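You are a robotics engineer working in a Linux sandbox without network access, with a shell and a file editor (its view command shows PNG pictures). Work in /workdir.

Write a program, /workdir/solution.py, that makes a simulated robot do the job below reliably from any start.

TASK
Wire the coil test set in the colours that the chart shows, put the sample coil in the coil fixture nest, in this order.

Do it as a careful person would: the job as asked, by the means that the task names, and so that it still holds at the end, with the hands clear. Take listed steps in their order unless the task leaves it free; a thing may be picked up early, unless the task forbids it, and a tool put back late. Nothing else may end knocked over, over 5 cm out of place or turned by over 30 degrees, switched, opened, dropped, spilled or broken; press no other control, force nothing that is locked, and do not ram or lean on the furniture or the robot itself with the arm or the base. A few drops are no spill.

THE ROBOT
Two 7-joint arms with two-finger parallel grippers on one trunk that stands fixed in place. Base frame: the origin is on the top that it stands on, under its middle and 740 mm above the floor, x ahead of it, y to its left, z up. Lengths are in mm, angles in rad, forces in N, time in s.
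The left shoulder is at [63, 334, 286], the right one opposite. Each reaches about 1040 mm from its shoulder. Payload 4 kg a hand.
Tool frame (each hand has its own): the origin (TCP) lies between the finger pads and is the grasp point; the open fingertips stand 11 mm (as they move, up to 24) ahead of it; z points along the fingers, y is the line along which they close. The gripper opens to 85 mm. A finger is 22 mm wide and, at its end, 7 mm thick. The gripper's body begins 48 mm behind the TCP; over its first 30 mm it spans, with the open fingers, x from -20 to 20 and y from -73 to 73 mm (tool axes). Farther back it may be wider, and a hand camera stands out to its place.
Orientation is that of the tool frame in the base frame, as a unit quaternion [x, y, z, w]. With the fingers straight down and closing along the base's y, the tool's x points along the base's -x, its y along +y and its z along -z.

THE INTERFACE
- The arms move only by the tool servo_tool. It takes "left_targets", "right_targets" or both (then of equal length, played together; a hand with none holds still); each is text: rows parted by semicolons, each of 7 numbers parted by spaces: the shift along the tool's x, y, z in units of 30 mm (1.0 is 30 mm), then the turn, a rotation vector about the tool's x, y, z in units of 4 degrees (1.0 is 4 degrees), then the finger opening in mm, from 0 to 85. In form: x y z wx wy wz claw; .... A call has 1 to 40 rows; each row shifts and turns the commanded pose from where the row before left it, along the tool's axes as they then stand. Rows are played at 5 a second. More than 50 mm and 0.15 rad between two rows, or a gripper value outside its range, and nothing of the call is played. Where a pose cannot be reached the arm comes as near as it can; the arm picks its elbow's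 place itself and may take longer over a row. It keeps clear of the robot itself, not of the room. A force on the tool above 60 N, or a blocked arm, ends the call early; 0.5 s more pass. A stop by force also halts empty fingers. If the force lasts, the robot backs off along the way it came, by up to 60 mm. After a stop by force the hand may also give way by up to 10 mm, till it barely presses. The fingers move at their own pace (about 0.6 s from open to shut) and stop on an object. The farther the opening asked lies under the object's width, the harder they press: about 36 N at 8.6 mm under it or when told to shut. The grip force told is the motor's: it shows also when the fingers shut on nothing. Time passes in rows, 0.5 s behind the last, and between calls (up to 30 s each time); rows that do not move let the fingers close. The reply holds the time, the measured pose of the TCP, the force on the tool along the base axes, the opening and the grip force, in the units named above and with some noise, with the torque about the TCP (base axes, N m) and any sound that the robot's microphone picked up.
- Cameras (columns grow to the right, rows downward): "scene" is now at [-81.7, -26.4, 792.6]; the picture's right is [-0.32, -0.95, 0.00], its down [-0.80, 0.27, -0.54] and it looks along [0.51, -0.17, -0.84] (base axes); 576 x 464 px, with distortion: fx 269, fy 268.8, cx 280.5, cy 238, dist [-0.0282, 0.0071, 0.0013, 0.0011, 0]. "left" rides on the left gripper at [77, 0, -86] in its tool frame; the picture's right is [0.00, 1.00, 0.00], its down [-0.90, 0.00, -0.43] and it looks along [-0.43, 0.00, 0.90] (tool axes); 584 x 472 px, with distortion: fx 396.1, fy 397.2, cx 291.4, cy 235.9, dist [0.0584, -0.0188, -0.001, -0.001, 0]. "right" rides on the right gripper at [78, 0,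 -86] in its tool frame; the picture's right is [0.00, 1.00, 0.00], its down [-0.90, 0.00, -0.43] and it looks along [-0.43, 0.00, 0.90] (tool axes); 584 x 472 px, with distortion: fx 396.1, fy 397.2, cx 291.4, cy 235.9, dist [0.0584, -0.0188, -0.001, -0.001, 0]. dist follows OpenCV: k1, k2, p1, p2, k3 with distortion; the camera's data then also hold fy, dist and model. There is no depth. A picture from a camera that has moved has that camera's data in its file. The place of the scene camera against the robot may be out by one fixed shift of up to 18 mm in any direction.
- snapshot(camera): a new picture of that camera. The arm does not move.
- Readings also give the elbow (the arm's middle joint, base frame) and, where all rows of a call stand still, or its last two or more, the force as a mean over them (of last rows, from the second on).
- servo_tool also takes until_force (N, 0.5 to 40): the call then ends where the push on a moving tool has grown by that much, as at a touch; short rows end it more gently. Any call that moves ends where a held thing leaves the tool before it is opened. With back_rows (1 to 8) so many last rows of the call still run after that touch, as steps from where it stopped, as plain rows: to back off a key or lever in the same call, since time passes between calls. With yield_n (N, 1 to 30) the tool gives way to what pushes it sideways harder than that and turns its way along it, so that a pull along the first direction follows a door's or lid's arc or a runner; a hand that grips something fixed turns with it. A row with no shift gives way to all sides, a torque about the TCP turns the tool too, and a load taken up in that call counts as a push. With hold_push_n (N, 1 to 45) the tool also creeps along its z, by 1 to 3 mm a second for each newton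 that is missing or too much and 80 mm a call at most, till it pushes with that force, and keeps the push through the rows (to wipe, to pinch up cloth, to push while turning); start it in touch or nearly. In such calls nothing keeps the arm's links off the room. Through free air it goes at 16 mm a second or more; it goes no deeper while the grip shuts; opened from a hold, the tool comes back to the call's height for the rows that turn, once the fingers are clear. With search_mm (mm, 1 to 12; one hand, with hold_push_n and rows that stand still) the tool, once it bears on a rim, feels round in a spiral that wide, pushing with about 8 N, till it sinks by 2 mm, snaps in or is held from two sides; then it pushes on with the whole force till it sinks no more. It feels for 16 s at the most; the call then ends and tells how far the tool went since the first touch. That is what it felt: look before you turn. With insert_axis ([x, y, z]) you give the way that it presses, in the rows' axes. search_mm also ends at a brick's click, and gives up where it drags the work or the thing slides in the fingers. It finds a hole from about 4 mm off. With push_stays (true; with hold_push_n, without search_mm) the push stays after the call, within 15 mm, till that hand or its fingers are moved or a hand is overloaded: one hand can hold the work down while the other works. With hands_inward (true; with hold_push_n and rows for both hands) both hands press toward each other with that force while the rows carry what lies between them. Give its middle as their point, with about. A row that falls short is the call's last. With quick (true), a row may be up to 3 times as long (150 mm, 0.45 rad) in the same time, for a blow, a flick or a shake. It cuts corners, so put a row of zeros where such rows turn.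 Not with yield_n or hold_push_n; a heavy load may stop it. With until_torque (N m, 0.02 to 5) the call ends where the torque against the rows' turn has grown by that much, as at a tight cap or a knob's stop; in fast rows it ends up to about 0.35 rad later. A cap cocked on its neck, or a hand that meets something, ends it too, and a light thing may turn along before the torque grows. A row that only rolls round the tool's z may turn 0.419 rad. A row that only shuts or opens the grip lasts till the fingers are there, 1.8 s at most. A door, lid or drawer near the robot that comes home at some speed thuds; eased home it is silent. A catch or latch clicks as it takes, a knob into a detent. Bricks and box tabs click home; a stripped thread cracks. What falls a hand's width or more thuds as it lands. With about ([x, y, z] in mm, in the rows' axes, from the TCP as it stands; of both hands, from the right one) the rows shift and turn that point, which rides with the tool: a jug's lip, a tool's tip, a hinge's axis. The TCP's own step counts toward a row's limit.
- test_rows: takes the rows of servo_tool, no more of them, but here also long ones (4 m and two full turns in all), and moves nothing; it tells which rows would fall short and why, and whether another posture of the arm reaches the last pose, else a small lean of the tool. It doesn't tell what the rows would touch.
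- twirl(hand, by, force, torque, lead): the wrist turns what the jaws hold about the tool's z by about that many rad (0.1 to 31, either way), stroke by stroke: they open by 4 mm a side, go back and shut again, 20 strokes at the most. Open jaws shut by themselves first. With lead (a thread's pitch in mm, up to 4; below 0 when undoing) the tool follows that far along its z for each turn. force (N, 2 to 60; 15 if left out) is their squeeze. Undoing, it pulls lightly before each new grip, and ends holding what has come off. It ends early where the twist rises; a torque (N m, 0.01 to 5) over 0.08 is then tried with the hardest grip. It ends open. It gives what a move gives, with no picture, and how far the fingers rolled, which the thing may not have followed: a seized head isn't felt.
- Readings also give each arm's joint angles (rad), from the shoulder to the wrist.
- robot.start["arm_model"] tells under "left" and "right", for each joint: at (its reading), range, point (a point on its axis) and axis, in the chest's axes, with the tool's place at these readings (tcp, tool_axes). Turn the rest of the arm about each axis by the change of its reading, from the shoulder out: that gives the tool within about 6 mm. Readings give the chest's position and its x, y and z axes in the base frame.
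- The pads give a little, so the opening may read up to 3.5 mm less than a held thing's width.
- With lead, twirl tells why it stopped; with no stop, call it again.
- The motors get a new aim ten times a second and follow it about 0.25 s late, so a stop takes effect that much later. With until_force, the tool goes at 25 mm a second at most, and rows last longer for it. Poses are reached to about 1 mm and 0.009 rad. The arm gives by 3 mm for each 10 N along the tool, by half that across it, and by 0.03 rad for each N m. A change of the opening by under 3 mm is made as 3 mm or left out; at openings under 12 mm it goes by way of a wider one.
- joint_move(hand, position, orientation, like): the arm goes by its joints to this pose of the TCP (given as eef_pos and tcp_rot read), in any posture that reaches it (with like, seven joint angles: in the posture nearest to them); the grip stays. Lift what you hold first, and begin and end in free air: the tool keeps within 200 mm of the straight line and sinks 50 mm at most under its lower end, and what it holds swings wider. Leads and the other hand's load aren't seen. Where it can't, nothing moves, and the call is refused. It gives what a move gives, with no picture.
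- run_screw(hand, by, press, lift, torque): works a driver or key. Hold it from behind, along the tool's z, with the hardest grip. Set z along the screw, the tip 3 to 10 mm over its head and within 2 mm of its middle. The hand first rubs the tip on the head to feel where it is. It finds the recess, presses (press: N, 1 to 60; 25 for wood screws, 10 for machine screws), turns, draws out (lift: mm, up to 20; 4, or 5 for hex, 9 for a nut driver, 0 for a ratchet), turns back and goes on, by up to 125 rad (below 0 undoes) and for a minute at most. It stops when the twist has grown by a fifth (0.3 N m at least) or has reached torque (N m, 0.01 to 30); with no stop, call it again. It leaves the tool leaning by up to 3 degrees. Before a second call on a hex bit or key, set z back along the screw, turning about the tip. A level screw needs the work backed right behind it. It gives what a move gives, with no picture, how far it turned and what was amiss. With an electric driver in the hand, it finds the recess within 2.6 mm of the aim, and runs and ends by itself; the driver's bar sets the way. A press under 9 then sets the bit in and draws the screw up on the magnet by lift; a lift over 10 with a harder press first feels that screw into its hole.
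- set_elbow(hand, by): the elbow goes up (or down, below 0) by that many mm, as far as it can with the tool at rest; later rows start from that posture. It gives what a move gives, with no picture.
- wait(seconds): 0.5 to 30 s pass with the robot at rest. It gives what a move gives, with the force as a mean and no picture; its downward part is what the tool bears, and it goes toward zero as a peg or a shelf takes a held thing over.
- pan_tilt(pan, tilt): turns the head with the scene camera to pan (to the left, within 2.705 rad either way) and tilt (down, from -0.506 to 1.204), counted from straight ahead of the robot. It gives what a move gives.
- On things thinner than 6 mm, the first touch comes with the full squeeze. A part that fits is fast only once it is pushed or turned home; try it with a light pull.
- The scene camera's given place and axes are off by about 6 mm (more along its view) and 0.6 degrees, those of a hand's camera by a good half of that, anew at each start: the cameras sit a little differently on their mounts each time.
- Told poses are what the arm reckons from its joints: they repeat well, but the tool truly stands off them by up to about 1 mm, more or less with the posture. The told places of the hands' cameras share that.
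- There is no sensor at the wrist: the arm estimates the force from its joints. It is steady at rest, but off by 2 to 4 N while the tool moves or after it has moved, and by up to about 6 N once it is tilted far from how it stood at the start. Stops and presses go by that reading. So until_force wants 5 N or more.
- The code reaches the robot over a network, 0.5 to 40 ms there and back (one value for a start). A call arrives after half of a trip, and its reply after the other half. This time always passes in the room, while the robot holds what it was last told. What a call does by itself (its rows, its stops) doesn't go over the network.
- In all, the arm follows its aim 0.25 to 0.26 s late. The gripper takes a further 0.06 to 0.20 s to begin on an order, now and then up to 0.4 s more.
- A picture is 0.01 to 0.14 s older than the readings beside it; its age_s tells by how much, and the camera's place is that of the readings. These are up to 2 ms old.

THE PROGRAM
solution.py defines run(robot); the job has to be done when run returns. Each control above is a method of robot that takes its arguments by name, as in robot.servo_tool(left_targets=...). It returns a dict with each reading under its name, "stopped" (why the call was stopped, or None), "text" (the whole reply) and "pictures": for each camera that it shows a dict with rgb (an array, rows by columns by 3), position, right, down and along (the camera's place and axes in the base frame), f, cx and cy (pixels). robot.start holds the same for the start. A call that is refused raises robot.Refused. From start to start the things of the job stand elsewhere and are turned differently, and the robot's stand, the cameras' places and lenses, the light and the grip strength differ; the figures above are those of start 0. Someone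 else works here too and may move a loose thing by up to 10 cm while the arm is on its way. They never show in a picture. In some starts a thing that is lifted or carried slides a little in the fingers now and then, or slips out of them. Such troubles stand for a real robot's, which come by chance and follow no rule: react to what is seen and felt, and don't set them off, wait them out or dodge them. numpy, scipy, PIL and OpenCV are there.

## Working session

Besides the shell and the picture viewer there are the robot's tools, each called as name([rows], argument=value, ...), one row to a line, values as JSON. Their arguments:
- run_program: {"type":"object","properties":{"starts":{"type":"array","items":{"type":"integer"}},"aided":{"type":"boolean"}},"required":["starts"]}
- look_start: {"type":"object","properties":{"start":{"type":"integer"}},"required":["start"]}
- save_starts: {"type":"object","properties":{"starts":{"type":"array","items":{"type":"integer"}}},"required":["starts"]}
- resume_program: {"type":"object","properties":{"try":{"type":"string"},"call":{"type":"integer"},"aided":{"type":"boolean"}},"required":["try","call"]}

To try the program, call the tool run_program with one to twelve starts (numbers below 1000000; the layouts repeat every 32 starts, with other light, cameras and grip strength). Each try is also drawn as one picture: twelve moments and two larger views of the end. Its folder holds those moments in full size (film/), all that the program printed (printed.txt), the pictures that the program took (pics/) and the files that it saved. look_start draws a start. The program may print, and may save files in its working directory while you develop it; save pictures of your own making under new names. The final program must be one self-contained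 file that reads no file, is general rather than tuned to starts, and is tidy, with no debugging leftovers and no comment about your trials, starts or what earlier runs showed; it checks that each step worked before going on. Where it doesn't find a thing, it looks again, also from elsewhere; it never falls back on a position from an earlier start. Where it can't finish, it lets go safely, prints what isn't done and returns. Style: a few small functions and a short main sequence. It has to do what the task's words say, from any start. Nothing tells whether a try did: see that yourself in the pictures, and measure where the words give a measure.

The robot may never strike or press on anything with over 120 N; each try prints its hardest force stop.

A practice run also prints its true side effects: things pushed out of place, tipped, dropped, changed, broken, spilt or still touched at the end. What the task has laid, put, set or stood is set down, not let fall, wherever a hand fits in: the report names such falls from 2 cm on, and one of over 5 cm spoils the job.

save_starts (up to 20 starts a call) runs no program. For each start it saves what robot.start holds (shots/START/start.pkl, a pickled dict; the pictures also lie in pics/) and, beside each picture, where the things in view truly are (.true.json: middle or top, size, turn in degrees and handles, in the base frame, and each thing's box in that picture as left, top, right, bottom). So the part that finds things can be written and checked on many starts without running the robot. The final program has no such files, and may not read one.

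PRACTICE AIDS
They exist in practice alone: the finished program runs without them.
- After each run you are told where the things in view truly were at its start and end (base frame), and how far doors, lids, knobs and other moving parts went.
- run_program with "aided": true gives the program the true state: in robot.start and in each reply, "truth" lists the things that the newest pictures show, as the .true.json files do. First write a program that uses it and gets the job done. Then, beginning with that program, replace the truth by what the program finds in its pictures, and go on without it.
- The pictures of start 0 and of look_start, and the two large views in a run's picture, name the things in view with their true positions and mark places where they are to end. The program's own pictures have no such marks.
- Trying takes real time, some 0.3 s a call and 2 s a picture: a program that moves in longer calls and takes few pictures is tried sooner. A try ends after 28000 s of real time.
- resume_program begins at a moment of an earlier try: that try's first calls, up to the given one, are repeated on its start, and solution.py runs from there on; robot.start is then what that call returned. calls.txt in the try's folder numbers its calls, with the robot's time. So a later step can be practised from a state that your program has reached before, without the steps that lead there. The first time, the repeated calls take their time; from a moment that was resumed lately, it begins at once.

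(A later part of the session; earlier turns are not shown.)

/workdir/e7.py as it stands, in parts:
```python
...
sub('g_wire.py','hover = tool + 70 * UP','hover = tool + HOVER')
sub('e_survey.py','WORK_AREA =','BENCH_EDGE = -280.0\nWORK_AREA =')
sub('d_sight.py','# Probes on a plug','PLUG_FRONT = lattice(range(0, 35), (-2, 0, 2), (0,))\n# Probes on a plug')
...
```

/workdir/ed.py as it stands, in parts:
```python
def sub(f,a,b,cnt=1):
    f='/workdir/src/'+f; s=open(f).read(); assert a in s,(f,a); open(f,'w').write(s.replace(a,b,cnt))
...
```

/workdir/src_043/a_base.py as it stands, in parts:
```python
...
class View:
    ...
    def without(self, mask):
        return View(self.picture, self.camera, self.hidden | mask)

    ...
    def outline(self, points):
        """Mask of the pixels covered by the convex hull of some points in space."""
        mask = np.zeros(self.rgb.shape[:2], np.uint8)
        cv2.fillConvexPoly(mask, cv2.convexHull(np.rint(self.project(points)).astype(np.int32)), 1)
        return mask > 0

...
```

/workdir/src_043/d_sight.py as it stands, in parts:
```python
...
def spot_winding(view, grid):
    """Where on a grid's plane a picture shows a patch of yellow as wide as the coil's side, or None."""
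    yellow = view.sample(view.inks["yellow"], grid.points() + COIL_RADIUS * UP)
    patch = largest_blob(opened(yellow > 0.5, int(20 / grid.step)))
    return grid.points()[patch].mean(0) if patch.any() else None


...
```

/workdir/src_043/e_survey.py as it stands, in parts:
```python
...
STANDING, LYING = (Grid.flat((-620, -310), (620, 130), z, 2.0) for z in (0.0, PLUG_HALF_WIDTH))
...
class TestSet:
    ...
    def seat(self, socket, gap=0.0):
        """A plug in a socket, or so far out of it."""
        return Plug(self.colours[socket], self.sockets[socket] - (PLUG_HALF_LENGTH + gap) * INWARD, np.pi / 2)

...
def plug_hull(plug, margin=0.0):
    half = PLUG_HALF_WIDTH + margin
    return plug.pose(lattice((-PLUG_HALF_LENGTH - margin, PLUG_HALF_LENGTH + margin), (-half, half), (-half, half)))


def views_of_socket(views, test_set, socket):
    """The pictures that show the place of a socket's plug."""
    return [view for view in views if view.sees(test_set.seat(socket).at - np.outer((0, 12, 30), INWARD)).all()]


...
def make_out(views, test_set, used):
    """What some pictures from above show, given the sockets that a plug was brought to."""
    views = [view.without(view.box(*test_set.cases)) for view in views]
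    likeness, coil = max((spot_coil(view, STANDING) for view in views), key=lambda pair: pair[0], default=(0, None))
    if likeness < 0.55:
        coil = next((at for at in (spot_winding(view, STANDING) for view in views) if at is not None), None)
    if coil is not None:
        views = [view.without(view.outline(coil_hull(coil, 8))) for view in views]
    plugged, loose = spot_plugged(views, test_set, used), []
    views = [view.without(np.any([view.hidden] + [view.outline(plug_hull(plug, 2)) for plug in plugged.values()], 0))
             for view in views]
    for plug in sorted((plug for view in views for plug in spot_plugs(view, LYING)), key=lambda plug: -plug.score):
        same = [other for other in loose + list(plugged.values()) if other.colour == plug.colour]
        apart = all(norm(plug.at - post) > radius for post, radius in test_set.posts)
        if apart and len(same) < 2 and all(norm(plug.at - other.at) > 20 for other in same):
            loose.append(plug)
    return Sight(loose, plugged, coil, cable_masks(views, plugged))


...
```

```bash
cd /workdir && cat src/b_hand.py && cat rq.py q1.py q2.py q3.py ed.py
```

```text
# ---------------------------------------------------------------- the arm

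UPPER_ARM, FOREARM, WRIST_TO_TCP = 421.0, 314.5, 309.5
JOINT_LIMITS = vec(2.9, 2.1, 2.6, 2.47, 2.5, 1.95, 2.9)  # a little inside the true ones
SWIVELS = np.radians(np.arange(-60, 61, 10))
HAND_CORNERS = np.vstack([lattice((0,), (-25, 25), (20,)), lattice((0,), (-65, 0, 65), (-60,)), (95, 0, -90)])
FINGER_HALF_WIDTH = 11.0
FINGER_THICKNESS = 7.5
# Sections through a finger and its links: distance from the tip, half width, thickness.
FINGER_SECTIONS = ((0, 11, 7.5), (18, 11, 8.5), (30, 12, 17), (42, 14, 28), (52, 19, 33))


def tip_reach(opening):
    """How far the fingertips stand ahead of the TCP at an opening."""
    return np.sqrt(57.5 ** 2 - (opening / 2 - 5.7) ** 2) - 33.2


def finger_sections(opening, side):
    """Corners of each section through one finger, in tool axes."""
    return [lattice((-half, half), (side * opening / 2, side * (opening / 2 + thick)),
                    (tip_reach(opening) - back,)) for back, half, thick in FINGER_SECTIONS]


@cache
def hand_points(opening):
    """Points on the outside of the fingers, the gripper's body and the camera, in tool axes."""
    parts = []
    for side in (-1, 1):
        sections = finger_sections(opening, side) + [lattice((-19, 19), (side * 20, side * 67), (-66,))]
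        parts += [a + share * (b - a) for a, b in zip(sections, sections[1:]) for share in (0, 0.33, 0.67)]
    parts.append(lattice((-20, 0, 20), (-67, -33, 0, 33, 67), (-66, -85)))
    parts.append(lattice((-40, 0, 40), (-44, 0, 44), (-85, -140)))
    parts.append(lattice((60, 96), (-22, 0, 22), (-78, -115)))
    return np.vstack(parts)


def wrist_in_front(tool):
    """Whether the wrist keeps clear of the chart behind the instruments."""
    return tool((0, 0, -WRIST_TO_TCP))[1] < 130


def euler_zyz(matrices):
    """Angles of z-y-z turns, the middle one positive, for a stack of rotation matrices."""
    return (np.arctan2(matrices[:, 1, 2], matrices[:, 0, 2]), np.arccos(np.clip(matrices[:, 2, 2], -1, 1)),
            np.arctan2(matrices[:, 2, 1], -matrices[:, 2, 0]))


def postures(shoulder, mirror, pose):
    """Joint angles that reach a pose (base frame) for each swivel of the elbow, and the strain of each."""
    line = pose((0, 0, -WRIST_TO_TCP)) - shoulder
    span = norm(line)
    if not 230 < span < UPPER_ARM + FOREARM - 5:
        return np.zeros((len(SWIVELS), 7)), np.full(len(SWIVELS), np.inf)
    line = line / span
    side = np.cross(UP, line) / norm(np.cross(UP, line))
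    hinge = np.outer(np.cos(SWIVELS), side) + np.outer(np.sin(SWIVELS), np.cross(line, side))
    rise = np.arccos((UPPER_ARM ** 2 + span ** 2 - FOREARM ** 2) / (2 * UPPER_ARM * span))
    upper = np.cos(rise) * line + np.sin(rise) * np.cross(line, hinge)
    fore = (span * line - UPPER_ARM * upper) / FOREARM
    q1, q2, q3 = euler_zyz(np.stack([np.cross(hinge, upper), hinge, upper], -1))
    back = np.abs(q3) > 2.0
    q1, q2, q3 = wrap(q1 + np.pi * back), np.where(back, -q2, q2), wrap(q3 + np.pi * back)
    q4 = np.arccos(np.sum(upper * fore, -1))
    q5, q6, q7 = euler_zyz(np.stack([np.cross(hinge, fore), hinge, fore], 1) @ (pose.axes * (-1, -1, 1)))
    joints = np.column_stack([mirror * q1, q2, -mirror * q3, q4, -mirror * q5, q6, -mirror * q7])
    margins = np.column_stack([JOINT_LIMITS - np.abs(joints), q6 - 0.25, upper[:, 2] + 0.15])
    sag = np.clip((0.35 - upper[:, 2]) / 0.3, 0, None)  # the elbow should stay high over the bench
    recline = np.clip((-0.3 - q2) / 0.2, 0, None)  # from far back it finds no good way forward again
    strain = SWIVELS ** 2 + sag ** 2 + recline ** 2 + np.sum(np.clip(1 - margins / 0.3, 0, None) ** 2, -1)
    return joints, np.where(margins.min(-1) < 0, np.inf, strain)


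class Hand:
    """One arm with its gripper and camera. Poses are given in `frame`."""

    def __init__(self, robot, side, frame):
        self.robot, self.side, self.frame = robot, side, frame
        self.mount = small_move(np.zeros(6))  # the camera's true seat against the told one
        self.reading, self.claw = robot.start, OPEN
        self.tints = []  # the median colour of each picture taken
        self.aim = self.pose
        self.told_seat = (frame @ self.pose).inverse() @ camera_of(robot.start["pictures"][side])
        joint = vec(*robot.start["arm_model"][side]["point"][0]) + robot.start["chest position"]
        self.foot, self.shoulder = joint * (1, 1, 0), vec(joint[0], joint[1], robot.start["chest position"][2])

    def read(self, name):
        return self.reading[f"{self.side}_{name}"]

    @property
    def pose(self):
        told = Pose(vec(*self.read("eef_pos")), Rotation.from_quat(self.read("tcp_rot")).as_matrix())
        return self.frame.inverse() @ told

    @property
    def width(self):
        return self.read("gripper_width")

    @property
    def force(self):
        return vec(*self.reading.get(f"{self.side}_mean force", self.read("force"))) @ self.frame.axes

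    def heard(self, sound):
        return sound in self.reading.get("heard", "")

    def shift_frame(self, change):
        self.frame, self.aim = self.frame @ change, change.inverse() @ self.aim

    def plan(self, *poses):
        """The strain of passing through some poses, and the best joint angles for the first."""
        total, first, last = 0.0, None, None
        for pose in poses:
            joints, strain = postures(self.shoulder, 1 if self.side == "right" else -1, self.frame @ pose)
            corners = (self.frame @ pose)(HAND_CORNERS) - self.foot
            if np.any(norm(corners[:, :2]) < np.where(corners[:, 2] > 180, 90, 60)):  # the arm's own column
                strain += np.inf
            if last is not None:
                strain = np.where(np.abs(joints - last)[:, [0, 4, 6]].max(-1) < 2.2, strain, np.inf)
            last = joints[np.argmin(strain)]
            total, first = max(total, strain.min()), last if first is None else first
            if total == np.inf:
                break
        return total, first

    def rows(self, poses, step):
        """Rows that lead from the present aim through the poses, `step` mm at a time at most."""
        rows, last = [], self.aim
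        for pose in poses:
            spin = turn_between(last.axes, pose.axes)
            count = int(np.ceil(max(norm(pose.at - last.at) / step, norm(spin) / min(0.14, step / 200), 0.5)))
            for k in range(count):
                shift = (pose.at - last.at) @ last.toward(pose, k / count).axes
                rows.append([*shift / count / 30, *spin / count / np.radians(4), self.claw])
            last = pose
        return rows

    def targets(self, rows):
        return {f"{self.side}_targets": "; ".join(" ".join(f"{v:.4f}" for v in row) for row in rows)}

    def play(self, rows, **options):
        """Play rows; False if the call was stopped or fell short."""
        for first in range(0, len(rows), 40):
            self.reading = self.robot.servo_tool(**self.targets(rows[first:first + 40]), **options)
            if self.reading["stopped"] or "out of reach" in self.reading["text"]:
                self.aim = self.pose
                return False
        return True

    def arrived(self, pose):
        return norm(self.pose.at - pose.at) < 4 and norm(turn_between(self.pose.axes, pose.axes)) < 0.04

    def move(self, *poses, step=40.0, **options):
        """Go through the poses on straight lines; True if nothing cut the move short."""
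        if not self.play(self.rows(poses, step) + [[0] * 6 + [self.claw]] * 2, **options):
            return self.arrived(poses[-1]) and not options
        self.aim = poses[-1]
        return True

    def grip(self, opening):
        self.claw = opening
        self.play([[0] * 6 + [opening]])
        return self.width

    def swing(self, pose, joints):
        """Go to a pose in free air by the joints, into the posture nearest to the given one."""
        goal = self.frame @ pose
        try:
            self.reading = self.robot.joint_move(
                hand=self.side, position=goal.at.tolist(), like=joints.tolist(),
                orientation=Rotation.from_matrix(goal.axes).as_quat().tolist())
        except self.robot.Refused:
            return False
        self.aim = pose if self.arrived(pose) else self.pose
        return self.arrived(pose)

    def travel(self, pose, joints=None):
        """Take the empty hand over everything on the bench to a pose, in a good posture."""
        joints = self.plan(pose)[1] if joints is None else joints
        if np.abs(joints - self.read("joint angles")).max() < 0.9 and min(self.aim.at[2], pose.at[2]) > 80:
            if self.move(pose):
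                return True
        if self.aim.at[2] < TRAVEL_Z - 5:
            self.move(self.aim.at_height(TRAVEL_Z))
        inward = (self.frame.inverse()(self.foot) - pose.at) * (1, 1, 0)
        high = min((pose.at_height(max(pose.at[2], TRAVEL_Z)) + share * inward for share in (0, 0.04, 0.08)),
                   key=lambda place: self.plan(place)[0] == np.inf)
        if self.swing(high, joints) or self.rest() and (self.swing(high, joints) or self.move(high)):
            return self.arrived(pose) or self.move(pose)
        return False

    def rest(self):
        """Go to a place in free air from which the arm can set out in any direction."""
        pose = self.frame.inverse() @ Pose(self.foot * (1, 0.85, 0) + (350, 0, 300),
                                           attitude(-np.sign(self.foot[1]) * np.pi / 2))
        return self.swing(pose, self.plan(pose)[1]) or self.move(pose)

    def look(self):
        """A picture, balanced so that the bench, which fills most pictures, is a plain grey."""
        picture = self.robot.snapshot(camera=self.side)["pictures"][self.side]
        camera = self.frame.inverse() @ camera_of(picture) @ self.mount
        fingers = self.finger_mask(View(picture, camera))
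        self.tints.append(np.median(picture["rgb"][~fingers], axis=0))
        balanced = np.float32(100 * (picture["rgb"] / np.median(self.tints, axis=0)))
        return View(dict(picture, rgb=balanced), camera, fingers)

    def finger_mask(self, view):
        hidden = np.zeros(view.rgb.shape[:2], bool)
        for side in (-1, 1):
            sections = finger_sections(self.width, side) + [lattice((-19, 19), (side * 20, side * 75), (-45,))]
            hidden |= view.outline(self.pose(np.vstack(sections[:3])))
            hidden |= view.outline(self.pose(np.vstack(sections[1:])))
        return grown(hidden, 9)

    def camera_seat(self):
        """The camera's pose in tool axes."""
        return self.told_seat @ self.mount

    def facing(self, point, axes, distance, dip=0.0):
        """The tool pose that shows a point at a distance, `dip` rad under the picture's middle."""
        return Pose(point - axes @ self.camera_seat()(distance * vec(0, np.sin(dip), np.cos(dip))), axes)

    def viewpoints(self, eye, point, headings):
        """Poses that show a point from a place, or from near that place, each with its cost and joint angles."""
        seat, sight = self.camera_seat(), (point - eye) / norm(point - eye)
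        for heading, lean in product(np.radians(headings), np.radians(range(-70, 41, 11))):
            axes = attitude(heading, lean)
            ahead = axes @ seat.axes @ vec(0, -0.12, 0.99)
            off = np.arccos(np.clip(ahead @ sight, -1, 1))
            line = sight if off < 0.3 else ahead + 0.3 / off * (sight - ahead)
            pose = Pose(point - norm(point - eye) * line / norm(line) - axes @ seat.at, axes)
            strain, joints = self.plan(pose)
            if strain < np.inf and pose(hand_points(self.claw))[:, 2].min() > 80 and wrist_in_front(pose):
                effort = 0.4 * np.abs(joints - self.read("joint angles")).max()
                yield strain + effort + off + 6 * max(off - 0.3, 0), pose, joints

    def look_from(self, eye, point, headings=range(0, 360, 30)):
        """A picture of a point from a place, or else from farther off; None if the arm gets to neither."""
        for stretch in (1.0, 1.25, 1.5):
            choices = self.viewpoints(point + stretch * (eye - point), point, headings)
            for _, pose, joints in sorted(choices, key=lambda choice: choice[0])[:3]:
                if self.travel(pose, joints):
                    return self.look()
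        return None
"""offline replay of a log-less run with the present sources"""
import sys,types,glob,pickle,json,os
m=types.ModuleType('solution'); sys.modules['solution']=m
exec(compile(''.join(open(f).read() for f in sorted(glob.glob('src/*.py')))+'\ndef say(*a): pass\ndef tag(*a): pass\n','all.py','exec'),m.__dict__)
from rp import *
def state(name):
    run='runs/'+name; n=name.split('start')[1]
    h,ts0=setup(run)
    start=pickle.load(open('shots/%s/start.pkl'%n,'rb'))
    class R: pass
    R.start=start
    hand=Hand(R,h.side,h.frame); hand.mount=h.mount
    middle=vec(ts0.sockets[4:8, 0].mean(), FIXTURE_HALF_DEPTH, NEST_FLOOR)
    for k in range(h.k,h.k+4):
        v=h.at(k)
        if norm((v.camera.at-middle)[:2])<40:
            nest=fit_nest(v,middle); break
    foot,pole=hand.frame.inverse()([hand.foot,np.zeros(3)])
    for j in range(k+1,min(k+30,len(h.P))): h.at(j)
    return h,hand,TestSet(ts0.sockets,ts0.colours,nest,[(foot, ARM_FOOT_RADIUS), (pole, POLE_RADIUS)])
def show(s): return ' '.join('%s(%d,%d h%d)' % (p.colour[:3], *p.at[:2],np.degrees(p.heading)) for p in s.loose) + ' | in ' + ''.join(str(k) for k in sorted(s.plugged)) + ' | coil %s' % s.coil
from rq import *
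h,hand,ts=state('043_start1042')
print(h.frame.at,ts.sockets[:,0],ts.posts)
for a,b in ((52,55),(147,150)):
    s=make_out([h.at(k) for k in range(a,b)],ts,{0,3,5,6,7,8,9}); print(show(s))
    print([(k,p.at.round()) for k,p in s.plugged.items()])
    views=[h.at(k) for k in (b,b+1)]
    near=make_out(views,ts,s.plugged); print('  near',show(near))
    plug=[p for p in s.loose if p.colour=='black'][0]
    p2=fit_plug(views,same_plug(plug,near.loose)); print(p2)
    others=[same_plug(o,near.loose) or o for o in s.loose if o is not plug]
    R=Relief(ts,Sight([p2]+others,s.plugged,s.coil if near.coil is None else near.coil,near.cables),p2)
    print(plan_grasp(hand,R,p2).cost,plan_grasp(hand,R,p2,ts.seat(4)).cost)
    print('afar',plan_grasp(hand,Relief(ts,s,plug),plug,ts.seat(4)).cost)
from rq import *
import time
h,hand,ts=state('043_start1041')
s=make_out([h.at(k) for k in range(61,64)],ts,set(range(10))); print(show(s), h.frame.at)
views=[h.at(k) for k in (73,74)]
guess=vec(330,-20,0)
planes = [(view, Grid.flat(guess - 130, guess + 130, z, 2.0)) for view in views for z in (0.0, NEST_FLOOR)]
print([ (round(l,2),a) for l,a in starmap(spot_coil,planes)], list(starmap(spot_winding,planes)))
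coil=fit_lying_coil(views,[at for at in starmap(spot_winding, planes) if at is not None])
print(coil(COIL_MIDDLE),h.frame(coil(COIL_MIDDLE)),coil.axes.round(2)*100,[side_likeness(v,coil) for v in views])
R=Relief(ts,replace(s,coil=None)); t=time.time()
print(plan_stopover(hand,R,coil),time.time()-t)
pickle.dump((coil.at,coil.axes),open('v/coil1041.pkl','wb'))
from rq import *
h,hand,ts=state('043_start1039')
for (a,b),used,skip in (((46,49),{0,3,4,5,6,8},0),((69,72),{0,1,2,3,4,5,6,8},2),((87,90),{0,1,2,3,4,5,6,8},4)):
    s=make_out([h.at(k) for k in range(a,b)],ts,used); print(show(s))
    R=Relief(ts,s,without='blue')
    for track in cable_tracks(s,'blue'):
      plan=plan_rake(hand,R,track)
      if plan:
        tool=plan[0]
        print(tool.at,'x',tool.axes[:,0]*100,'y',tool.axes[:,1]*100,'z',tool.axes[:,2]*100,'wrist',tool((0,0,-WRIST_TO_TCP)),hand.plan(tool+HOVER,tool))
        pts=tool(hand_points(SHUT)); room=pts[:,2]-R.heights[BENCH.cells(pts)]
        for k in np.argsort(room)[:1]: print('   ',hand_points(SHUT)[k],pts[k],room[k])
        k=np.argmax(np.where(pts[:,2]<70,pts[:,1],-99)); print('   nearest',hand_points(SHUT)[k],pts[k])
        k=np.argmin(np.where(pts[:,1]>-6,pts[:,2],999)); print('   lowest over case',hand_points(SHUT)[k],pts[k])
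        break
def sub(f,a,b,cnt=1):
    f='/workdir/src/'+f; s=open(f).read(); assert a in s,(f,a); open(f,'w').write(s.replace(a,b,cnt))
def swap(f,first,nxt,text):
    """replace from the text `first` up to the text `nxt` (None: to the end)"""
    f='/workdir/src/'+f; s=open(f).read(); a=s.index(first); b=len(s) if nxt is None else s.index(nxt,a+1)
    open(f,'w').write(s[:a]+text+s[b:])
```

```bash
cd /workdir && cat src/a_base.py
```

```text
"""Wires the coil test set as its chart shows, then puts the sample coil in the fixture's nest.

The arm on the side of the leads does the work. Places are given in the bench frame: x runs along
the row of sockets from left to right, y points into the sockets, z is the height over the bench.
"""
from dataclasses import dataclass, replace
from functools import cache, cached_property
from itertools import combinations, permutations, product, starmap, takewhile

import cv2
import numpy as np
from scipy import ndimage
from scipy.optimize import least_squares, minimize
from scipy.spatial.transform import Rotation

UP = np.array([0.0, 0.0, 1.0])
INWARD = np.array([0.0, 1.0, 0.0])
COLOURS = ("red", "yellow", "green", "blue", "black")
HUES = {"red": 0.0, "yellow": 48.0, "green": 133.0, "blue": 220.0}
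CASE_TOP = 64.0  # height of the instruments
OPEN = 85.0
SHUT = 0.0
TRAVEL_Z = 170.0  # the empty hand changes its posture at this height or above


class Unfinished(Exception):
    """The job can't be taken any further."""


# ---------------------------------------------------------------- geometry

def vec(*values):
    return np.array(values, float)


def norm(vector):
    return np.linalg.norm(vector, axis=-1)


def turn(vector):
    """Rotation matrix of a rotation vector."""
    return cv2.Rodrigues(np.asarray(vector, float))[0]


def turn_between(first, second):
    """Rotation vector, in the first frame's axes, that leads to the second frame."""
    return Rotation.from_matrix(first.T @ second).as_rotvec()


def level(heading):
    return vec(np.cos(heading), np.sin(heading), 0.0)


def heading_of(vector):
    return np.arctan2(vector[1], vector[0])


def wrap(angle, period=2 * np.pi):
    return (angle + period / 2) % period - period / 2


def disc(diameter):
    return cv2.getStructuringElement(cv2.MORPH_ELLIPSE, (diameter, diameter))


def opened(mask, diameter):
    return cv2.morphologyEx(mask.astype(np.uint8), cv2.MORPH_OPEN, disc(diameter)) > 0


def grown(mask, diameter):
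    return cv2.dilate(mask.astype(np.uint8), disc(diameter)) > 0


def largest_blob(mask):
    labels, count = ndimage.label(mask)
    return labels == 1 + np.argmax(np.bincount(labels.ravel())[1:]) if count else mask


def attitude(heading, lean=0.0, roll=0.0, flipped=False):
    """Tool axes with the fingers down, leaning forward along a heading and rolled about it (rad).

    The camera is behind the fingers and looks ahead; flipped, it is ahead and looks back.
    """
    ahead = level(heading)
    z = np.sin(lean) * ahead - np.cos(lean) * UP
    x = (np.cos(lean) * ahead + np.sin(lean) * UP) * (1 if flipped else -1)
    return turn(roll * ahead) @ np.column_stack([x, np.cross(z, x), z])


@dataclass
class Pose:
    at: np.ndarray
    axes: np.ndarray

    def __call__(self, points):
        """Points of this frame, in the outer frame."""
        return self.at + np.asarray(points, float) @ self.axes.T

    def __matmul__(self, other):
        return Pose(self(other.at), self.axes @ other.axes)

    def __add__(self, shift):
        return Pose(self.at + shift, self.axes)

    def __sub__(self, shift):
        return self + -shift

    def inverse(self):
        return Pose(-self.at @ self.axes, self.axes.T)

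    def toward(self, other, share):
        return Pose(self.at + share * (other.at - self.at),
                    self.axes @ turn(share * turn_between(self.axes, other.axes)))

    def at_height(self, z):
        return self + (z - self.at[2]) * UP


def small_move(values):
    """Pose of a shift (mm) followed by a rotation vector."""
    return Pose(np.asarray(values[:3], float), turn(values[3:6]))


def lattice(*values):
    """All points whose coordinates are taken from the given lists."""
    return np.array(list(product(*values)), float)


def circle(radius, z, count=36):
    return np.array([radius * level(2 * np.pi * k / count) + z * UP for k in range(count)])


def cylinder(radius, low, high):
    return np.vstack([circle(radius, low), circle(radius, high)])


def climb(score, start, steps):
    """The values near `start` with the highest score."""
    best = vec(*start)
    for scale in (1.0, 0.5):
        simplex = np.vstack([best, best + scale * np.diag(steps)])
        best = minimize(lambda values: -score(values), best, method="Nelder-Mead",
                        options=dict(initial_simplex=simplex, xatol=0.02, fatol=1e-4, maxfev=250)).x
    return best


class Grid:
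    """A raster on a plane: a corner, and the steps from column to column and from row to row."""

    def __init__(self, corner, across, down, columns, rows):
        self.corner, self.across, self.down = vec(*corner), vec(*across), vec(*down)
        self.shape, self.step = (int(rows), int(columns)), norm(self.across)

    @classmethod
    def flat(cls, low, high, z, step):
        return cls((low[0], low[1], z), (step, 0, 0), (0, step, 0),
                   (high[0] - low[0]) / step, (high[1] - low[1]) / step)

    def point(self, row, column):
        return self.corner + np.multiply.outer(row, self.down) + np.multiply.outer(column, self.across)

    def points(self):
        return self.point(*np.indices(self.shape))

    def cells(self, points):
        """Row and column indices of the cells nearest to the points."""
        offset = (np.asarray(points) - self.corner) / self.step ** 2
        return tuple(np.clip(np.rint(offset @ axis).astype(int), 0, size - 1)
                     for axis, size in zip((self.down, self.across), self.shape))


class View:
    """A picture with the pose of its camera, and the pixels that are left out of account."""

    def __init__(self, picture, camera, hidden=None):
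        self.picture, self.camera, self.rgb = picture, camera, picture["rgb"]
        self.hidden = np.zeros(self.rgb.shape[:2], bool) if hidden is None else hidden

    def without(self, mask):
        return View(self.picture, self.camera, self.hidden | mask)

    def project(self, points):
        local = self.camera.inverse()(points)
        flat = np.clip(local[..., :2] / np.maximum(local[..., 2:], 1.0), -1.5, 1.5)
        x, y, pic = flat[..., 0], flat[..., 1], self.picture
        k1, k2, p1, p2, k3 = pic.get("dist", np.zeros(5))
        r2 = x * x + y * y
        gain = 1 + r2 * (k1 + r2 * (k2 + r2 * k3))
        column = x * gain + 2 * p1 * x * y + p2 * (r2 + 2 * x * x)
        row = y * gain + 2 * p2 * x * y + p1 * (r2 + 2 * y * y)
        return np.stack([pic["cx"] + pic["f"] * column, pic["cy"] + pic.get("fy", pic["f"]) * row], -1)

    def sample(self, image, points):
        """Values of a picture-sized image at a list or raster of points in space; 0 outside the picture."""
        pixels = np.float32(self.project(points))
        values = cv2.remap(np.asarray(image, np.float32), pixels.reshape(-1, *pixels.shape[-2:]), None,
                           cv2.INTER_LINEAR)
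        return values.reshape(pixels.shape[:-1] + image.shape[2:])

    def sees(self, points):
        return self.sample(self.free, points) > 0.99

    def rays(self):
        """The direction in which each pixel looks."""
        pic = self.picture
        lens = np.array([[pic["f"], 0, pic["cx"]], [0, pic.get("fy", pic["f"]), pic["cy"]], [0, 0, 1]])
        pixels = np.float32(np.indices(self.hidden.shape)[::-1].reshape(2, -1).T)
        flat = cv2.undistortPoints(pixels[:, None], lens, vec(*pic.get("dist", np.zeros(5))))
        return np.insert(flat.reshape(*self.hidden.shape, 2), 2, 1.0, axis=-1) @ self.camera.axes.T

    def box(self, low, high):
        """Mask of the pixels that show an upright box."""
        spans = (np.array([low, high]) - self.camera.at)[:, None, None] / (self.rays() + 1e-9)
        return np.maximum(spans.min(0).max(-1), 0) < spans.max(0).min(-1)

    def outline(self, points):
        """Mask of the pixels covered by the convex hull of some points in space."""
        mask = np.zeros(self.rgb.shape[:2], np.uint8)
        cv2.fillConvexPoly(mask, cv2.convexHull(np.rint(self.project(points)).astype(np.int32)), 1)
        return mask > 0

    @cached_property
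    def free(self):
        return np.float32(~self.hidden)

    @cached_property
    def hsv(self):
        """Hue, saturation and value, with the grey parts made neutral and of value 1."""
        rgb = cv2.GaussianBlur(np.float32(self.rgb), (0, 0), 0.7)
        grey = (np.ptp(rgb, axis=-1) < 0.27 * rgb.max(-1)) & (rgb.max(-1) > 45) & ~self.hidden
        rgb /= np.median(rgb[grey], axis=0) if grey.any() else 100.0
        return cv2.split(cv2.cvtColor(rgb, cv2.COLOR_RGB2HSV))

    @cached_property
    def shade(self):
        """The brightness against that of the surroundings."""
        levels = np.uint8(np.clip(100 * np.where(self.hidden, 1.0, self.hsv[2]), 5, 255))
        window = int(24 * self.picture["f"] / max(self.camera.at[2], 100)) | 1  # 96 mm of the bench
        around = cv2.blur(np.float32(cv2.medianBlur(levels[::4, ::4].copy(), window)), (3, 3))
        return 100 * self.hsv[2] / cv2.resize(around, levels.shape[::-1])

    @cached_property
    def inks(self):
        """For each colour, how strongly each pixel shows it, from 0 to 1."""
        hue, saturation, value = self.hsv
        vivid = np.clip(np.minimum(saturation / 0.5 - 0.35, saturation * value / 0.35), 0, 1)
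        inks = {colour: vivid * np.clip(3.5 - np.abs(wrap(hue - own, 360)) / 7, 0, 1) for colour, own in HUES.items()}
        inks["black"] = np.clip((0.85 - self.shade) / 0.5, 0, 1) * np.clip(1 - 2 * cv2.dilate(vivid, disc(3)), 0, 1)
        return {colour: ink * self.free for colour, ink in inks.items()}

    @cached_property
    def slopes(self):
        """The direction in which the picture grows brighter at each pixel; short where it is plain."""
        slopes = np.dstack(np.gradient(np.log(cv2.GaussianBlur(np.float32(self.rgb.max(-1)), (0, 0), 1.5) + 10)))
        return slopes / (norm(slopes)[..., None] + 0.03)

    @cached_property
    def uncovered(self):
        """For each colour, how far each pixel is neither hidden nor taken by a thing of another colour."""
        others = {colour: sum(self.inks[other] for other in HUES if other != colour) for colour in COLOURS}
        return {colour: self.free * np.clip(1 - 2 * cv2.dilate(ink, disc(3)), 0, 1) for colour, ink in others.items()}


def camera_of(picture):
    return Pose(vec(*picture["position"]), np.column_stack([picture[k] for k in ("right", "down", "along")]))
```

```bash
cd /workdir && cat src/d_sight.py; cat rp.py | head -60; cat sv.py
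```

```text
# ---------------------------------------------------------------- finding plugs

PLUG_HALF_WIDTH, PLUG_HALF_LENGTH, PIN_LENGTH = 6.5, 16.0, 16.0
CABLE_RADIUS = 2.0
PLUG_LINE = lattice((-20, 0, 18), (0,), (0,))
PLUG_FRONT = lattice(range(0, 35), (-2, 0, 2), (0,))
# Probes on a plug's outline, along it (toward the pin) and across it.
BODY = lattice(range(-14, 15, 2), (-4.5, -1.5, 1.5, 4.5))
FLANKS = lattice(range(-14, 15, 2), (-10.5, 10.5))
TAIL = lattice(range(-32, -17, 2), (-1, 1))
SHOULDERS = lattice(range(-24, -17), (-6, 6))
PIN = lattice(range(19, 31), (0,))
PIN_FLANKS = lattice(range(19, 31), (-3.5, 3.5))
HALF_EDGE = np.array([(u, 6.9, 0, 1) for u in range(-12, 13, 2)]
                     + [(u, 6 + u / 8, 0, 1) for u in range(-25, -17)]
                     + [(14.6, 5.5, 0.7, 0.7), (-14.6, 5.5, -0.7, 0.7)] * 3 + [(16.3, 3.2, 1, 0), (16.3, 1, 1, 0)] * 2)
EDGE = np.vstack([HALF_EDGE, HALF_EDGE * (1, -1, 1, -1)])  # places on the edge, with the outward direction


@dataclass(eq=False)
class Plug:
    colour: str
    at: np.ndarray  # the middle of its body
    heading: float
    rise: float = 0.0
    score: float = 0.0

    @property
    def pose(self):
        """Its x points along the pin."""
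        return Pose(self.at, turn(self.heading * UP) @ turn((0, -self.rise, 0)))


def probe(view, image, at, axis, probes):
    """Values of an image on the plane through a plug's axis that faces the camera; 0 where hidden."""
    across = np.cross(axis, at - view.camera.at)
    frame = np.stack(np.broadcast_arrays(axis, across / norm(across)[..., None]), -2)
    return view.sample(image, at[..., None, :] + probes @ frame)


def pin_gleam(view, at, axis):
    ridge = probe(view, view.shade, at, axis, PIN) - probe(view, view.shade, at, axis, PIN_FLANKS).reshape(
        *np.broadcast_shapes(at.shape, axis.shape)[:-1], -1, 2).max(-1)
    return np.clip(ridge, -0.1, 0.5).mean(-1)


def share_of(view, colour, at, axis, probes, least=0.3):
    """The share of the probes in sight that show a colour; at least the share `least` counts as in sight."""
    ink, seen = (probe(view, image, at, axis, probes).mean(-1) for image in (view.inks[colour], view.free))
    return ink / np.maximum(seen, least)


def seated_likeness(view, colour, at):
    """Near 1 where a plug of this colour sits in a socket."""
    body, flanks, tail, shoulders = (share_of(view, colour, at, INWARD, probes, least) for probes, least in (
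        (BODY, 0.4), (FLANKS, 0.3), (TAIL, 0.8), (SHOULDERS, 0.3)))
    return body - 0.6 * flanks + 0.35 * (tail - shoulders)


def loose_likeness(view, colour, at, axis):
    """Well over 1 where a plug of this colour lies so, also under another cable; less on bare cables."""
    ink, seen = (probe(view, image[colour], at, axis, BODY) for image in (view.inks, view.uncovered))
    full, seen = (values.reshape(*values.shape[:-1], -1, 4).min(-1).mean(-1) for values in (ink, seen))
    beside = share_of(view, colour, at, axis, FLANKS) + share_of(view, colour, at, axis, PIN)
    full_where_seen = np.minimum(full / np.maximum(seen, 0.4), 1)
    return 1.15 * full + 0.5 * full_where_seen - 0.5 * beside + 0.9 * pin_gleam(view, at, axis)


def edge_contrast(view, plug, swell=0.0):
    """How well a plug's outline, widened by `swell` for the blur, follows the edges in a picture."""
    axis = plug.pose.axes[:, 0]
    image, gain = (view.shade, -2.0) if plug.colour == "black" else (view.inks[plug.colour], 1.0)
    inside, outside, beyond = (EDGE[:, :2] + (swell + out) * EDGE[:, 2:] for out in (-1.1, 1.1, 2.0))
    step = probe(view, image, plug.at, axis, inside) - probe(view, image, plug.at, axis, outside)
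    seen = probe(view, view.free, plug.at, axis, beyond) > 0.99
    return np.mean(seen * np.clip(gain * step, -1, 1)) + 0.3 * pin_gleam(view, plug.at, axis)


def likeliest_plug(view, colour, point):
    """The best fit of a plug that lies near a point, in coarse steps and then in fine ones."""
    plug = Plug(colour, point, 0.0)
    for shifts, turns in ((np.arange(-12, 13, 4), range(0, 360, 15)), (np.arange(-3, 4, 1.5), range(-10, 11, 5))):
        places, headings = plug.at + lattice(shifts, shifts, (0,)), plug.heading + np.radians(turns)
        scores = loose_likeness(view, colour, places[:, None], np.array([level(heading) for heading in headings]))
        place, heading = np.unravel_index(np.argmax(scores), scores.shape)
        plug = Plug(colour, places[place], headings[heading], score=scores.max())
    return plug


def spot_plugs(view, grid):
    """The plugs that a picture shows lying on a grid's plane."""
    found, points = [], grid.points()
    for colour in COLOURS:
        ink, seen = (view.sample(image[colour], points) for image in (view.inks, view.uncovered))
        near, wide = (cv2.GaussianBlur(ink, (0, 0), reach) / np.maximum(cv2.GaussianBlur(seen, (0, 0), reach), 0.7)
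                      for reach in (5 / grid.step, 14 / grid.step))
        peaks = (near > 0.55) & (near - wide > 0.18) & (near == cv2.dilate(near, disc(int(24 / grid.step) | 1)))
        found += [likeliest_plug(view, colour, point) for point in points[peaks][np.argsort(-near[peaks])[:10]]]
    return [plug for plug in found if plug.score > 1.05 and view.sees(plug.pose(PLUG_LINE + 3 * UP)).all()]


def raised_guess(views, plug):
    """A plug's likeliest place, heading and rise over all pictures, also where it rests on other cables."""
    turns = np.radians(lattice([*range(-20, 21, 5), *range(160, 201, 5)], (-24, -12, 0, 12, 24))) + (plug.heading, 0)
    axes = np.array([np.cos(rise) * level(heading) + np.sin(rise) * UP for heading, rise in turns])
    best = plug
    for z in PLUG_HALF_WIDTH + np.arange(0, 19, 3):
        places = Pose(plug.at * (1, 1, 0), plug.pose.axes)(lattice(range(-12, 13, 3), range(-6, 7, 2), (z,)))
        scores = np.mean([loose_likeness(view, plug.colour, places[:, None], axes) for view in views], axis=0)
        scores -= 0.004 * z + (np.abs(turns[:, 1]) > (z - 2) / 20)  # neither end can be under the bench
        place, way = np.unravel_index(np.argmax(scores), scores.shape)
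        if best is plug or scores.max() > best.score:
            best = Plug(plug.colour, places[place], *turns[way], scores.max())
    return best


def fit_plug(views, plug):
    """Refine a plug's place, with its height and rise, from pictures taken from different places."""
    def placed(values):
        return replace(plug, at=values[:3], heading=values[3], rise=values[4])

    def score(values):
        doubt = (2e-3 * abs(values[2] - PLUG_HALF_WIDTH) + 0.3 * values[4] ** 2 + 0.01 * values[5] ** 2
                 + max(PLUG_HALF_WIDTH - values[2], 0))
        return np.mean([edge_contrast(view, placed(values), values[5]) for view in views]) - doubt
    best = max((climb(score, (*guess.at, guess.heading, guess.rise, 0.2), (1.5, 1.5, 2.0, 0.07, 0.1, 0.4))
                for guess in (plug, raised_guess(views, plug))), key=score)
    if best[2] < PLUG_HALF_WIDTH + 3.2 and abs(best[4]) < 0.1:  # it lies flat on the bench
        best[2], best[4] = PLUG_HALF_WIDTH, 0.0
    return placed(best)


# ---------------------------------------------------------------- finding the coil and its nest

COIL_RADIUS, COIL_HEIGHT, COIL_PLATE = 17.7, 42.0, 12.0  # its square plate stands on short legs
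COIL_MIDDLE = 25 * UP  # the middle of its winding
COIL_PARTS = (lattice((-15, 15), (-15, 15), (0, 7)), lattice((-18, 18), (-18, 18), (7, COIL_PLATE)),
              cylinder(16.5, COIL_PLATE, 37.5), cylinder(COIL_RADIUS, 39, COIL_HEIGHT))  # legs, plate, winding, top
NEST_FLOOR, NEST_RIM = 62.0, 74.0


def square(half, z):
    """Points along the sides of a square."""
    side = np.arange(-0.9, 1, 0.1)
    return np.vstack([lattice(side * half, (-half, half), (z,)), lattice((-half, half), side * half, (z,))])


def coil_hull(at, margin=0.0):
    return at + cylinder(COIL_RADIUS + margin, COIL_PLATE, COIL_HEIGHT)


def coil_likeness(view, at):
    """Near 1 where the coil stands: a round black top, with its yellow winding seen under it."""
    top = np.vstack([circle(radius, COIL_HEIGHT) for radius in (9, 12, 15)])
    black, around = (view.sample(view.inks["black"], at + ring).mean() for ring in (top, circle(24, COIL_HEIGHT)))
    winding = view.outline(coil_hull(at, -2)) & ~view.outline(at + circle(COIL_RADIUS + 1, COIL_HEIGHT))
    yellow = (view.inks["yellow"][winding].sum() + 5) / (winding.sum() + 10)
    return black - around - 0.5 + min(yellow, 0.5)


def spot_coil(view, grid):
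    """The likeliest place of the coil on a grid's plane, after its likeness."""
    ink = view.sample(view.inks["black"], grid.points() + COIL_HEIGHT * UP)
    near, wide = (cv2.GaussianBlur(ink, (0, 0), reach / grid.step) for reach in (9, 25))
    peaks = (near - wide > 0.25) & (near - wide == cv2.dilate(near - wide, disc(9)))
    places = [at + shift for at in grid.points()[peaks][:12] for shift in lattice(*[(-3, 0, 3)] * 2, (0,))]
    return max(((coil_likeness(view, at), at) for at in places), key=lambda pair: pair[0], default=(0.0, None))


def darkening(view, inside, outside):
    """How much darker the points inside an outline are than those outside, where both are seen."""
    inner, outer = (np.minimum(view.sample(view.shade, points), 1) for points in (inside, outside))
    return np.mean((view.sees(inside) & view.sees(outside)) * (outer - inner))


def fit_coil(views, guess):
    """The coil's pose: its place by its round top, its turn by its square plate."""
    def top_fit(values):
        rings = [values + circle(COIL_RADIUS + out, COIL_HEIGHT, 72) for out in (-1.2, 1.2)]
        return np.mean([darkening(view, *rings) for view in views]) - 0.002 * (values[2] - guess[2]) ** 2

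    def plate_fit(angle):
        sides = [Pose(at, turn(angle * UP))(square(18.7 + out, COIL_PLATE)) for out in (-1.5, 1.5)]
        return sum(darkening(view, *sides) for view in around)

    at = np.r_[climb(top_fit, guess, (2, 2, 2))[:2], guess[2]]
    around = [view.without(view.outline(coil_hull(at, 0.5))) for view in views]
    angles = np.radians(np.arange(90))
    scores = ndimage.gaussian_filter1d([plate_fit(angle) for angle in angles], 3, mode="wrap")
    return Pose(at, turn(angles[np.argmax(scores)] * UP))


def spot_winding(view, grid):
    """Where on a grid's plane a picture shows a patch of yellow as wide as the coil's side, or None."""
    yellow = view.sample(view.inks["yellow"], grid.points() + COIL_RADIUS * UP)
    patch = largest_blob(opened(yellow > 0.5, int(20 / grid.step)))
    return grid.points()[patch].mean(0) if patch.any() else None


def side_likeness(view, coil):
    """Up to 1 where a picture shows the coil from the side in this pose."""
    legs, plate, winding, top = (view.outline(coil(part)) & ~view.hidden for part in COIL_PARTS)
    eye = coil.inverse()(view.camera.at)[2]
    winding &= ~(top & (eye > COIL_HEIGHT)) & ~(plate & (eye < COIL_PLATE))
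    parts = (("yellow", winding), ("black", (legs | plate | top) & ~winding))
    area = (42 * view.picture["f"] / norm(coil(COIL_MIDDLE) - view.camera.at)) ** 2
    return sum(np.sum(2 * view.inks[colour][mask] - 1) for colour, mask in parts) / area


def fit_lying_coil(views, guesses):
    """The pose of the coil on its side near one of some places, or None."""
    def placed(z, x, y, heading, tilt):
        return Pose(vec(x, y, z + 18), turn(heading * UP) @ turn((0, tilt, 0))) @ Pose(-COIL_MIDDLE, np.eye(3))

    def score(coil):
        return np.mean([side_likeness(view, coil) for view in views])

    def refined(z, *start):
        return placed(z, *climb(lambda values: score(placed(z, *values)), start, (2, 2, 0.15, 0.1)))
    starts = [(z, x, y, heading, np.pi / 2) for x, y, z in guesses for heading in np.radians(range(0, 360, 15))]
    best = max(starmap(refined, sorted(starts, key=lambda start: score(placed(*start)))[-4:]), key=score, default=None)
    return best if best and score(best) > 0.3 else None


def fit_nest(view, guess):
    """The middle of the nest's floor, found by its pale square rim; None if it isn't there."""
    grid = Grid.flat(guess - 60, guess + 60, NEST_RIM, 0.5)
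    away = np.abs(np.indices((129, 129)) - 64).max(0) / 2
    pale = view.sample(view.rgb[..., 0], grid.points())
    score = cv2.matchTemplate(pale, np.float32(np.abs(away - 23) < 2.5), cv2.TM_CCOEFF_NORMED)
    row, column = np.unravel_index(np.argmax(score), score.shape)
    return grid.point(row + 64, column + 64) + (NEST_FLOOR - NEST_RIM) * UP if score.max() > 0.5 else None


# ---------------------------------------------------------------- reading the chart

def chart_colours(view):
    """The colours of the chart's row of dots from left to right, or None if they can't be read."""
    _, saturation, value = view.hsv
    inks = dict(view.inks, black=0.5 * (1 - saturation))
    marks = cv2.morphologyEx(value * (1 - saturation), cv2.MORPH_BLACKHAT, disc(25))
    blots = cv2.morphologyEx(marks, cv2.MORPH_OPEN, disc(7))
    labels, count = ndimage.label((blots > 0.4) & (blots > 0.85 * cv2.dilate(blots, disc(11))) & ~view.hidden)
    dots = np.array(ndimage.center_of_mass(blots, labels, range(1, count + 1)))
    rightward = np.diff(view.project(view.camera((0, 0, 300)) + lattice((0, 10), (0,), (0,))), axis=0)[0, ::-1]
    for first, last in combinations(dots, 2):
        along = (last - first) / norm(last - first)
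        row = dots[np.abs((dots - first) @ (along[1], -along[0])) < 3]
        if len(row) == SOCKET_COUNT and abs(along @ rightward) > 0.9 * norm(rightward):
            spots = np.rint(row[np.argsort(row @ rightward)]).astype(int)
            colours = [max(COLOURS, key=lambda colour: inks[colour][r - 2:r + 3, c - 2:c + 3].sum()) for r, c in spots]
            if all(colours.count(colour) == 2 for colour in COLOURS):
                return colours
    return None
import sys,pickle,glob,json
sys.path.insert(0,'.')
from solution import *
from row import load
np.set_printoptions(suppress=True,precision=1,linewidth=170)
class Fake:
    """replays the pictures of a run without a log"""
    def __init__(s,run):
        s.P=load(run); s.k=0; s.mount=small_move(np.zeros(6)); s.tints=[]; s.width=85.0
        j=json.load(open(run+'/pics/000_scene.json')); j['rgb']=cv2.imread(run+'/pics/000_scene.png')[...,::-1].copy()
        s.frame=spot_layout(j); s.side='right' if 'right' in s.P[0][0] else 'left'
        s.seat=Pose(vec(78,0,-86),np.column_stack([(0,1,0),(-.902,0,-.431),(-.431,0,.902)]))
    def travel(s,pose): return True
    def shift_frame(s,c): s.frame=s.frame@c
    def at(s,k):
        f,j=s.P[k]; pic=dict(j); pic['rgb']=cv2.imread(f)[...,::-1].copy()
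        told=s.frame.inverse()@camera_of(pic); s.pose=told@s.seat.inverse(); cam=told@s.mount
        fingers=Hand.finger_mask(s,View(pic,cam)); s.tints.append(np.median(pic['rgb'][~fingers],axis=0))
        return View(dict(pic,rgb=np.float32(100*(pic['rgb']/np.median(s.tints,axis=0)))),cam,fingers)
    def look(s): s.k+=1; return s.at(s.k-1)
import solution
solution.socket_viewpoints=lambda hand: range(13)
def setup(run):
    h=Fake(run); sockets=find_sockets(h)
    ts=TestSet(sockets,['black','red','red','yellow','black','yellow','green','blue','green','blue'],None,[])
    return h,ts
def rows(h):
    P=h.P
    return [k for k in range(len(P)-5) if all(215<P[k+i][1]['position'][2]<300 for i in range(6)) and np.ptp([P[k+i][1]['position'][0] for i in range(6)])>590 and np.ptp([P[k+i][1]['position'][1] for i in range(6)])<25]
if __name__=='__main__':
  for run in sorted(glob.glob('runs/030_start*')):
    h,ts=setup(run); ks=rows(h)
    print(run[14:],h.k,h.frame.at,np.degrees(heading_of(h.frame.axes[:,0])).round(2),ts.sockets[0],h.mount.at,np.degrees(turn_between(np.eye(3),h.mount.axes)), h.frame(ts.sockets[[0,9]]).ravel())
    for k in ks[:2]:
        vs=[h.at(k+i) for i in range(6)]; vs=[v.without(v.box(*ts.cases)) for v in vs]
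        print('    ',k,[float(measure_gap(vs,ts,s)) for s in range(10)])
"""sv.py RUN [first last]: top views of each survey of a log-less run"""
import sys
sys.path.insert(0,'.')
from row import *
run='runs/'+sys.argv[1]; P=load(run); lo,hi=(map(int,sys.argv[2:4]) if len(sys.argv)>2 else (0,999))
calls=[l.split() for l in open(run+'/calls.txt') if 'snapshot' in l]
side=np.sign(np.median([j['position'][1] for f,j in P]))
high=[405<j['position'][2]<445 for f,j in P]
groups=[];k=0
while k<len(P):
    if high[k]:
        e=k
        while e<len(P) and high[e]: e+=1
        groups.append((k,e)); k=e
    else: k+=1
ims=[]
for a,b in groups:
    if not lo<=a<=hi: continue
    vs=[view(*P[k]) for k in range(a,min(a+3,b))]
    g=Grid((40,side*40,5),(1.25,0,0),(0,side*1.25,0),780,330); pts=g.points()
    near=np.argmin([np.abs(pts[...,0]-v.camera.at[0]) for v in vs],0)
    im=np.zeros(g.shape+(3,),np.float32)
    for i,v in enumerate(vs): im[near==i]=(v.sample(v.rgb,pts)*130/np.median(v.rgb))[near==i]
    im=np.uint8(np.clip(im,0,255)); cv2.putText(im,'v%d-%d call %s t%s'%(a,b-1,calls[a][0],calls[a][1]),(3,320),0,.6,(255,255,255),2); ims.append(im)
    print((a,b),[(k,*map(int,P[k][1]['position'][:2])) for k in range(b,len(P)) if not any(high[b:k+1])])
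if len(ims)%2: ims.append(ims[0]*0)
cv2.imwrite('v/a.png',np.hstack([np.vstack(ims[0::2]),np.vstack(ims[1::2])]))
```

```bash
cd /workdir && python3 - <<'EOF'
from ed import *
# A
sub('e_survey.py','''def views_of_socket(views, test_set, socket):''','''def without_plugs(views, plugs, margin):
    return [view.without(np.any([view.hidden] + [view.outline(plug_hull(plug, margin)) for plug in plugs], axis=0))
            for view in views]


def views_of_socket(views, test_set, socket):''')
sub('e_survey.py','''        coil = next((at for at in (spot_winding(view, STANDING) for view in views) if at is not None), None)
''','''        bare = without_plugs(views, [test_set.seat(socket) for socket in used], 4)
        coil = next((at for at in (spot_winding(view, STANDING) for view in bare) if at is not None), None)
''')
sub('e_survey.py','''    views = [view.without(np.any([view.hidden] + [view.outline(plug_hull(plug, 2)) for plug in plugged.values()], 0))
             for view in views]
''','''    views = without_plugs(views, plugged.values(), 2)
''')
EOF
time python3 q1.py; nproc; ls runs | tail -60
```

```text
[ 520.  -100.1    0. ] [-364.6 -314.6 -204.7 -154.5  -58.6  -12.8   33.2   79.2  175.3  225.3] [(array([-459.9, -230.1,    0. ]), 52.0), (array([-520. ,   99.9,    0. ]), 70.0)]
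red(-208,-245 h180) red(318,-256 h0) bla(-12,-191 h5) | in 0356789 | coil None
[(0, array([-365.,  -16.,   30.])), (3, array([-154.,  -16.,   30.])), (5, array([-13., -16.,  30.])), (6, array([ 33., -16.,  30.])), (7, array([ 79., -16.,  30.])), (8, array([175., -16.,  30.])), (9, array([225., -16.,  30.]))]
  near bla(-11,-191 h5) | in 0356789 | coil None
Plug(colour='black', at=array([ -13.6, -190. ,   11.8]), heading=np.float64(0.0931731630122647), rise=np.float64(-0.003637247716004258), score=np.float32(1.6681579))
0.12 0.12
afar 1.6377920414444018
red(-208,-244 h180) red(320,-256 h-5) bla(0,-188 h350) | in 0356789 | coil None
[(0, array([-365.,  -16.,   30.])), (3, array([-154.,  -16.,   30.])), (5, array([-13., -16.,  30.])), (6, array([ 33., -16.,  30.])), (7, array([ 79., -16.,  30.])), (8, array([175., -16.,  30.])), (9, array([225., -16.,  30.]))]
  near bla(3,-189 h350) | in 0356789 | coil None
Plug(colour='black', at=array([  -0.3, -189.2,    6.5]), heading=np.float64(6.149924915731267), rise=np.float64(0.0), score=np.float32(1.5694145))
0.24 0.24
afar 0.2761210174567594
2
029_start566
029_start569
029_start570
029_start573
030_start1000
030_start1001
030_start1002
030_start1003
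030_start1004
030_start1005
030_start1006
030_start1007
030_start1008
030_start1009
030_start1010
030_start1011
031_start1012
031_start1013
031_start1014
031_start1015
031_start1016
031_start1017
031_start1018
031_start1019
031_start1020
031_start1021
031_start1022
031_start1023
033_start1012
034_start1012
035_start1012
036_start1012
037_start1012
038_start1012
039_start1024
039_start1025
039_start1026
039_start1027
039_start1028
039_start1029
039_start1030
039_start1031
039_start1032
039_start1033
039_start1034
039_start1044
041_start1032
042_start1044
043_start1035
043_start1036
043_start1037
043_start1038
043_start1039
043_start1040
043_start1041
043_start1042
043_start1043
043_start1045
043_start1049
043_start1054
real	0m15.020s
user	0m14.466s
sys	0m0.736s
```

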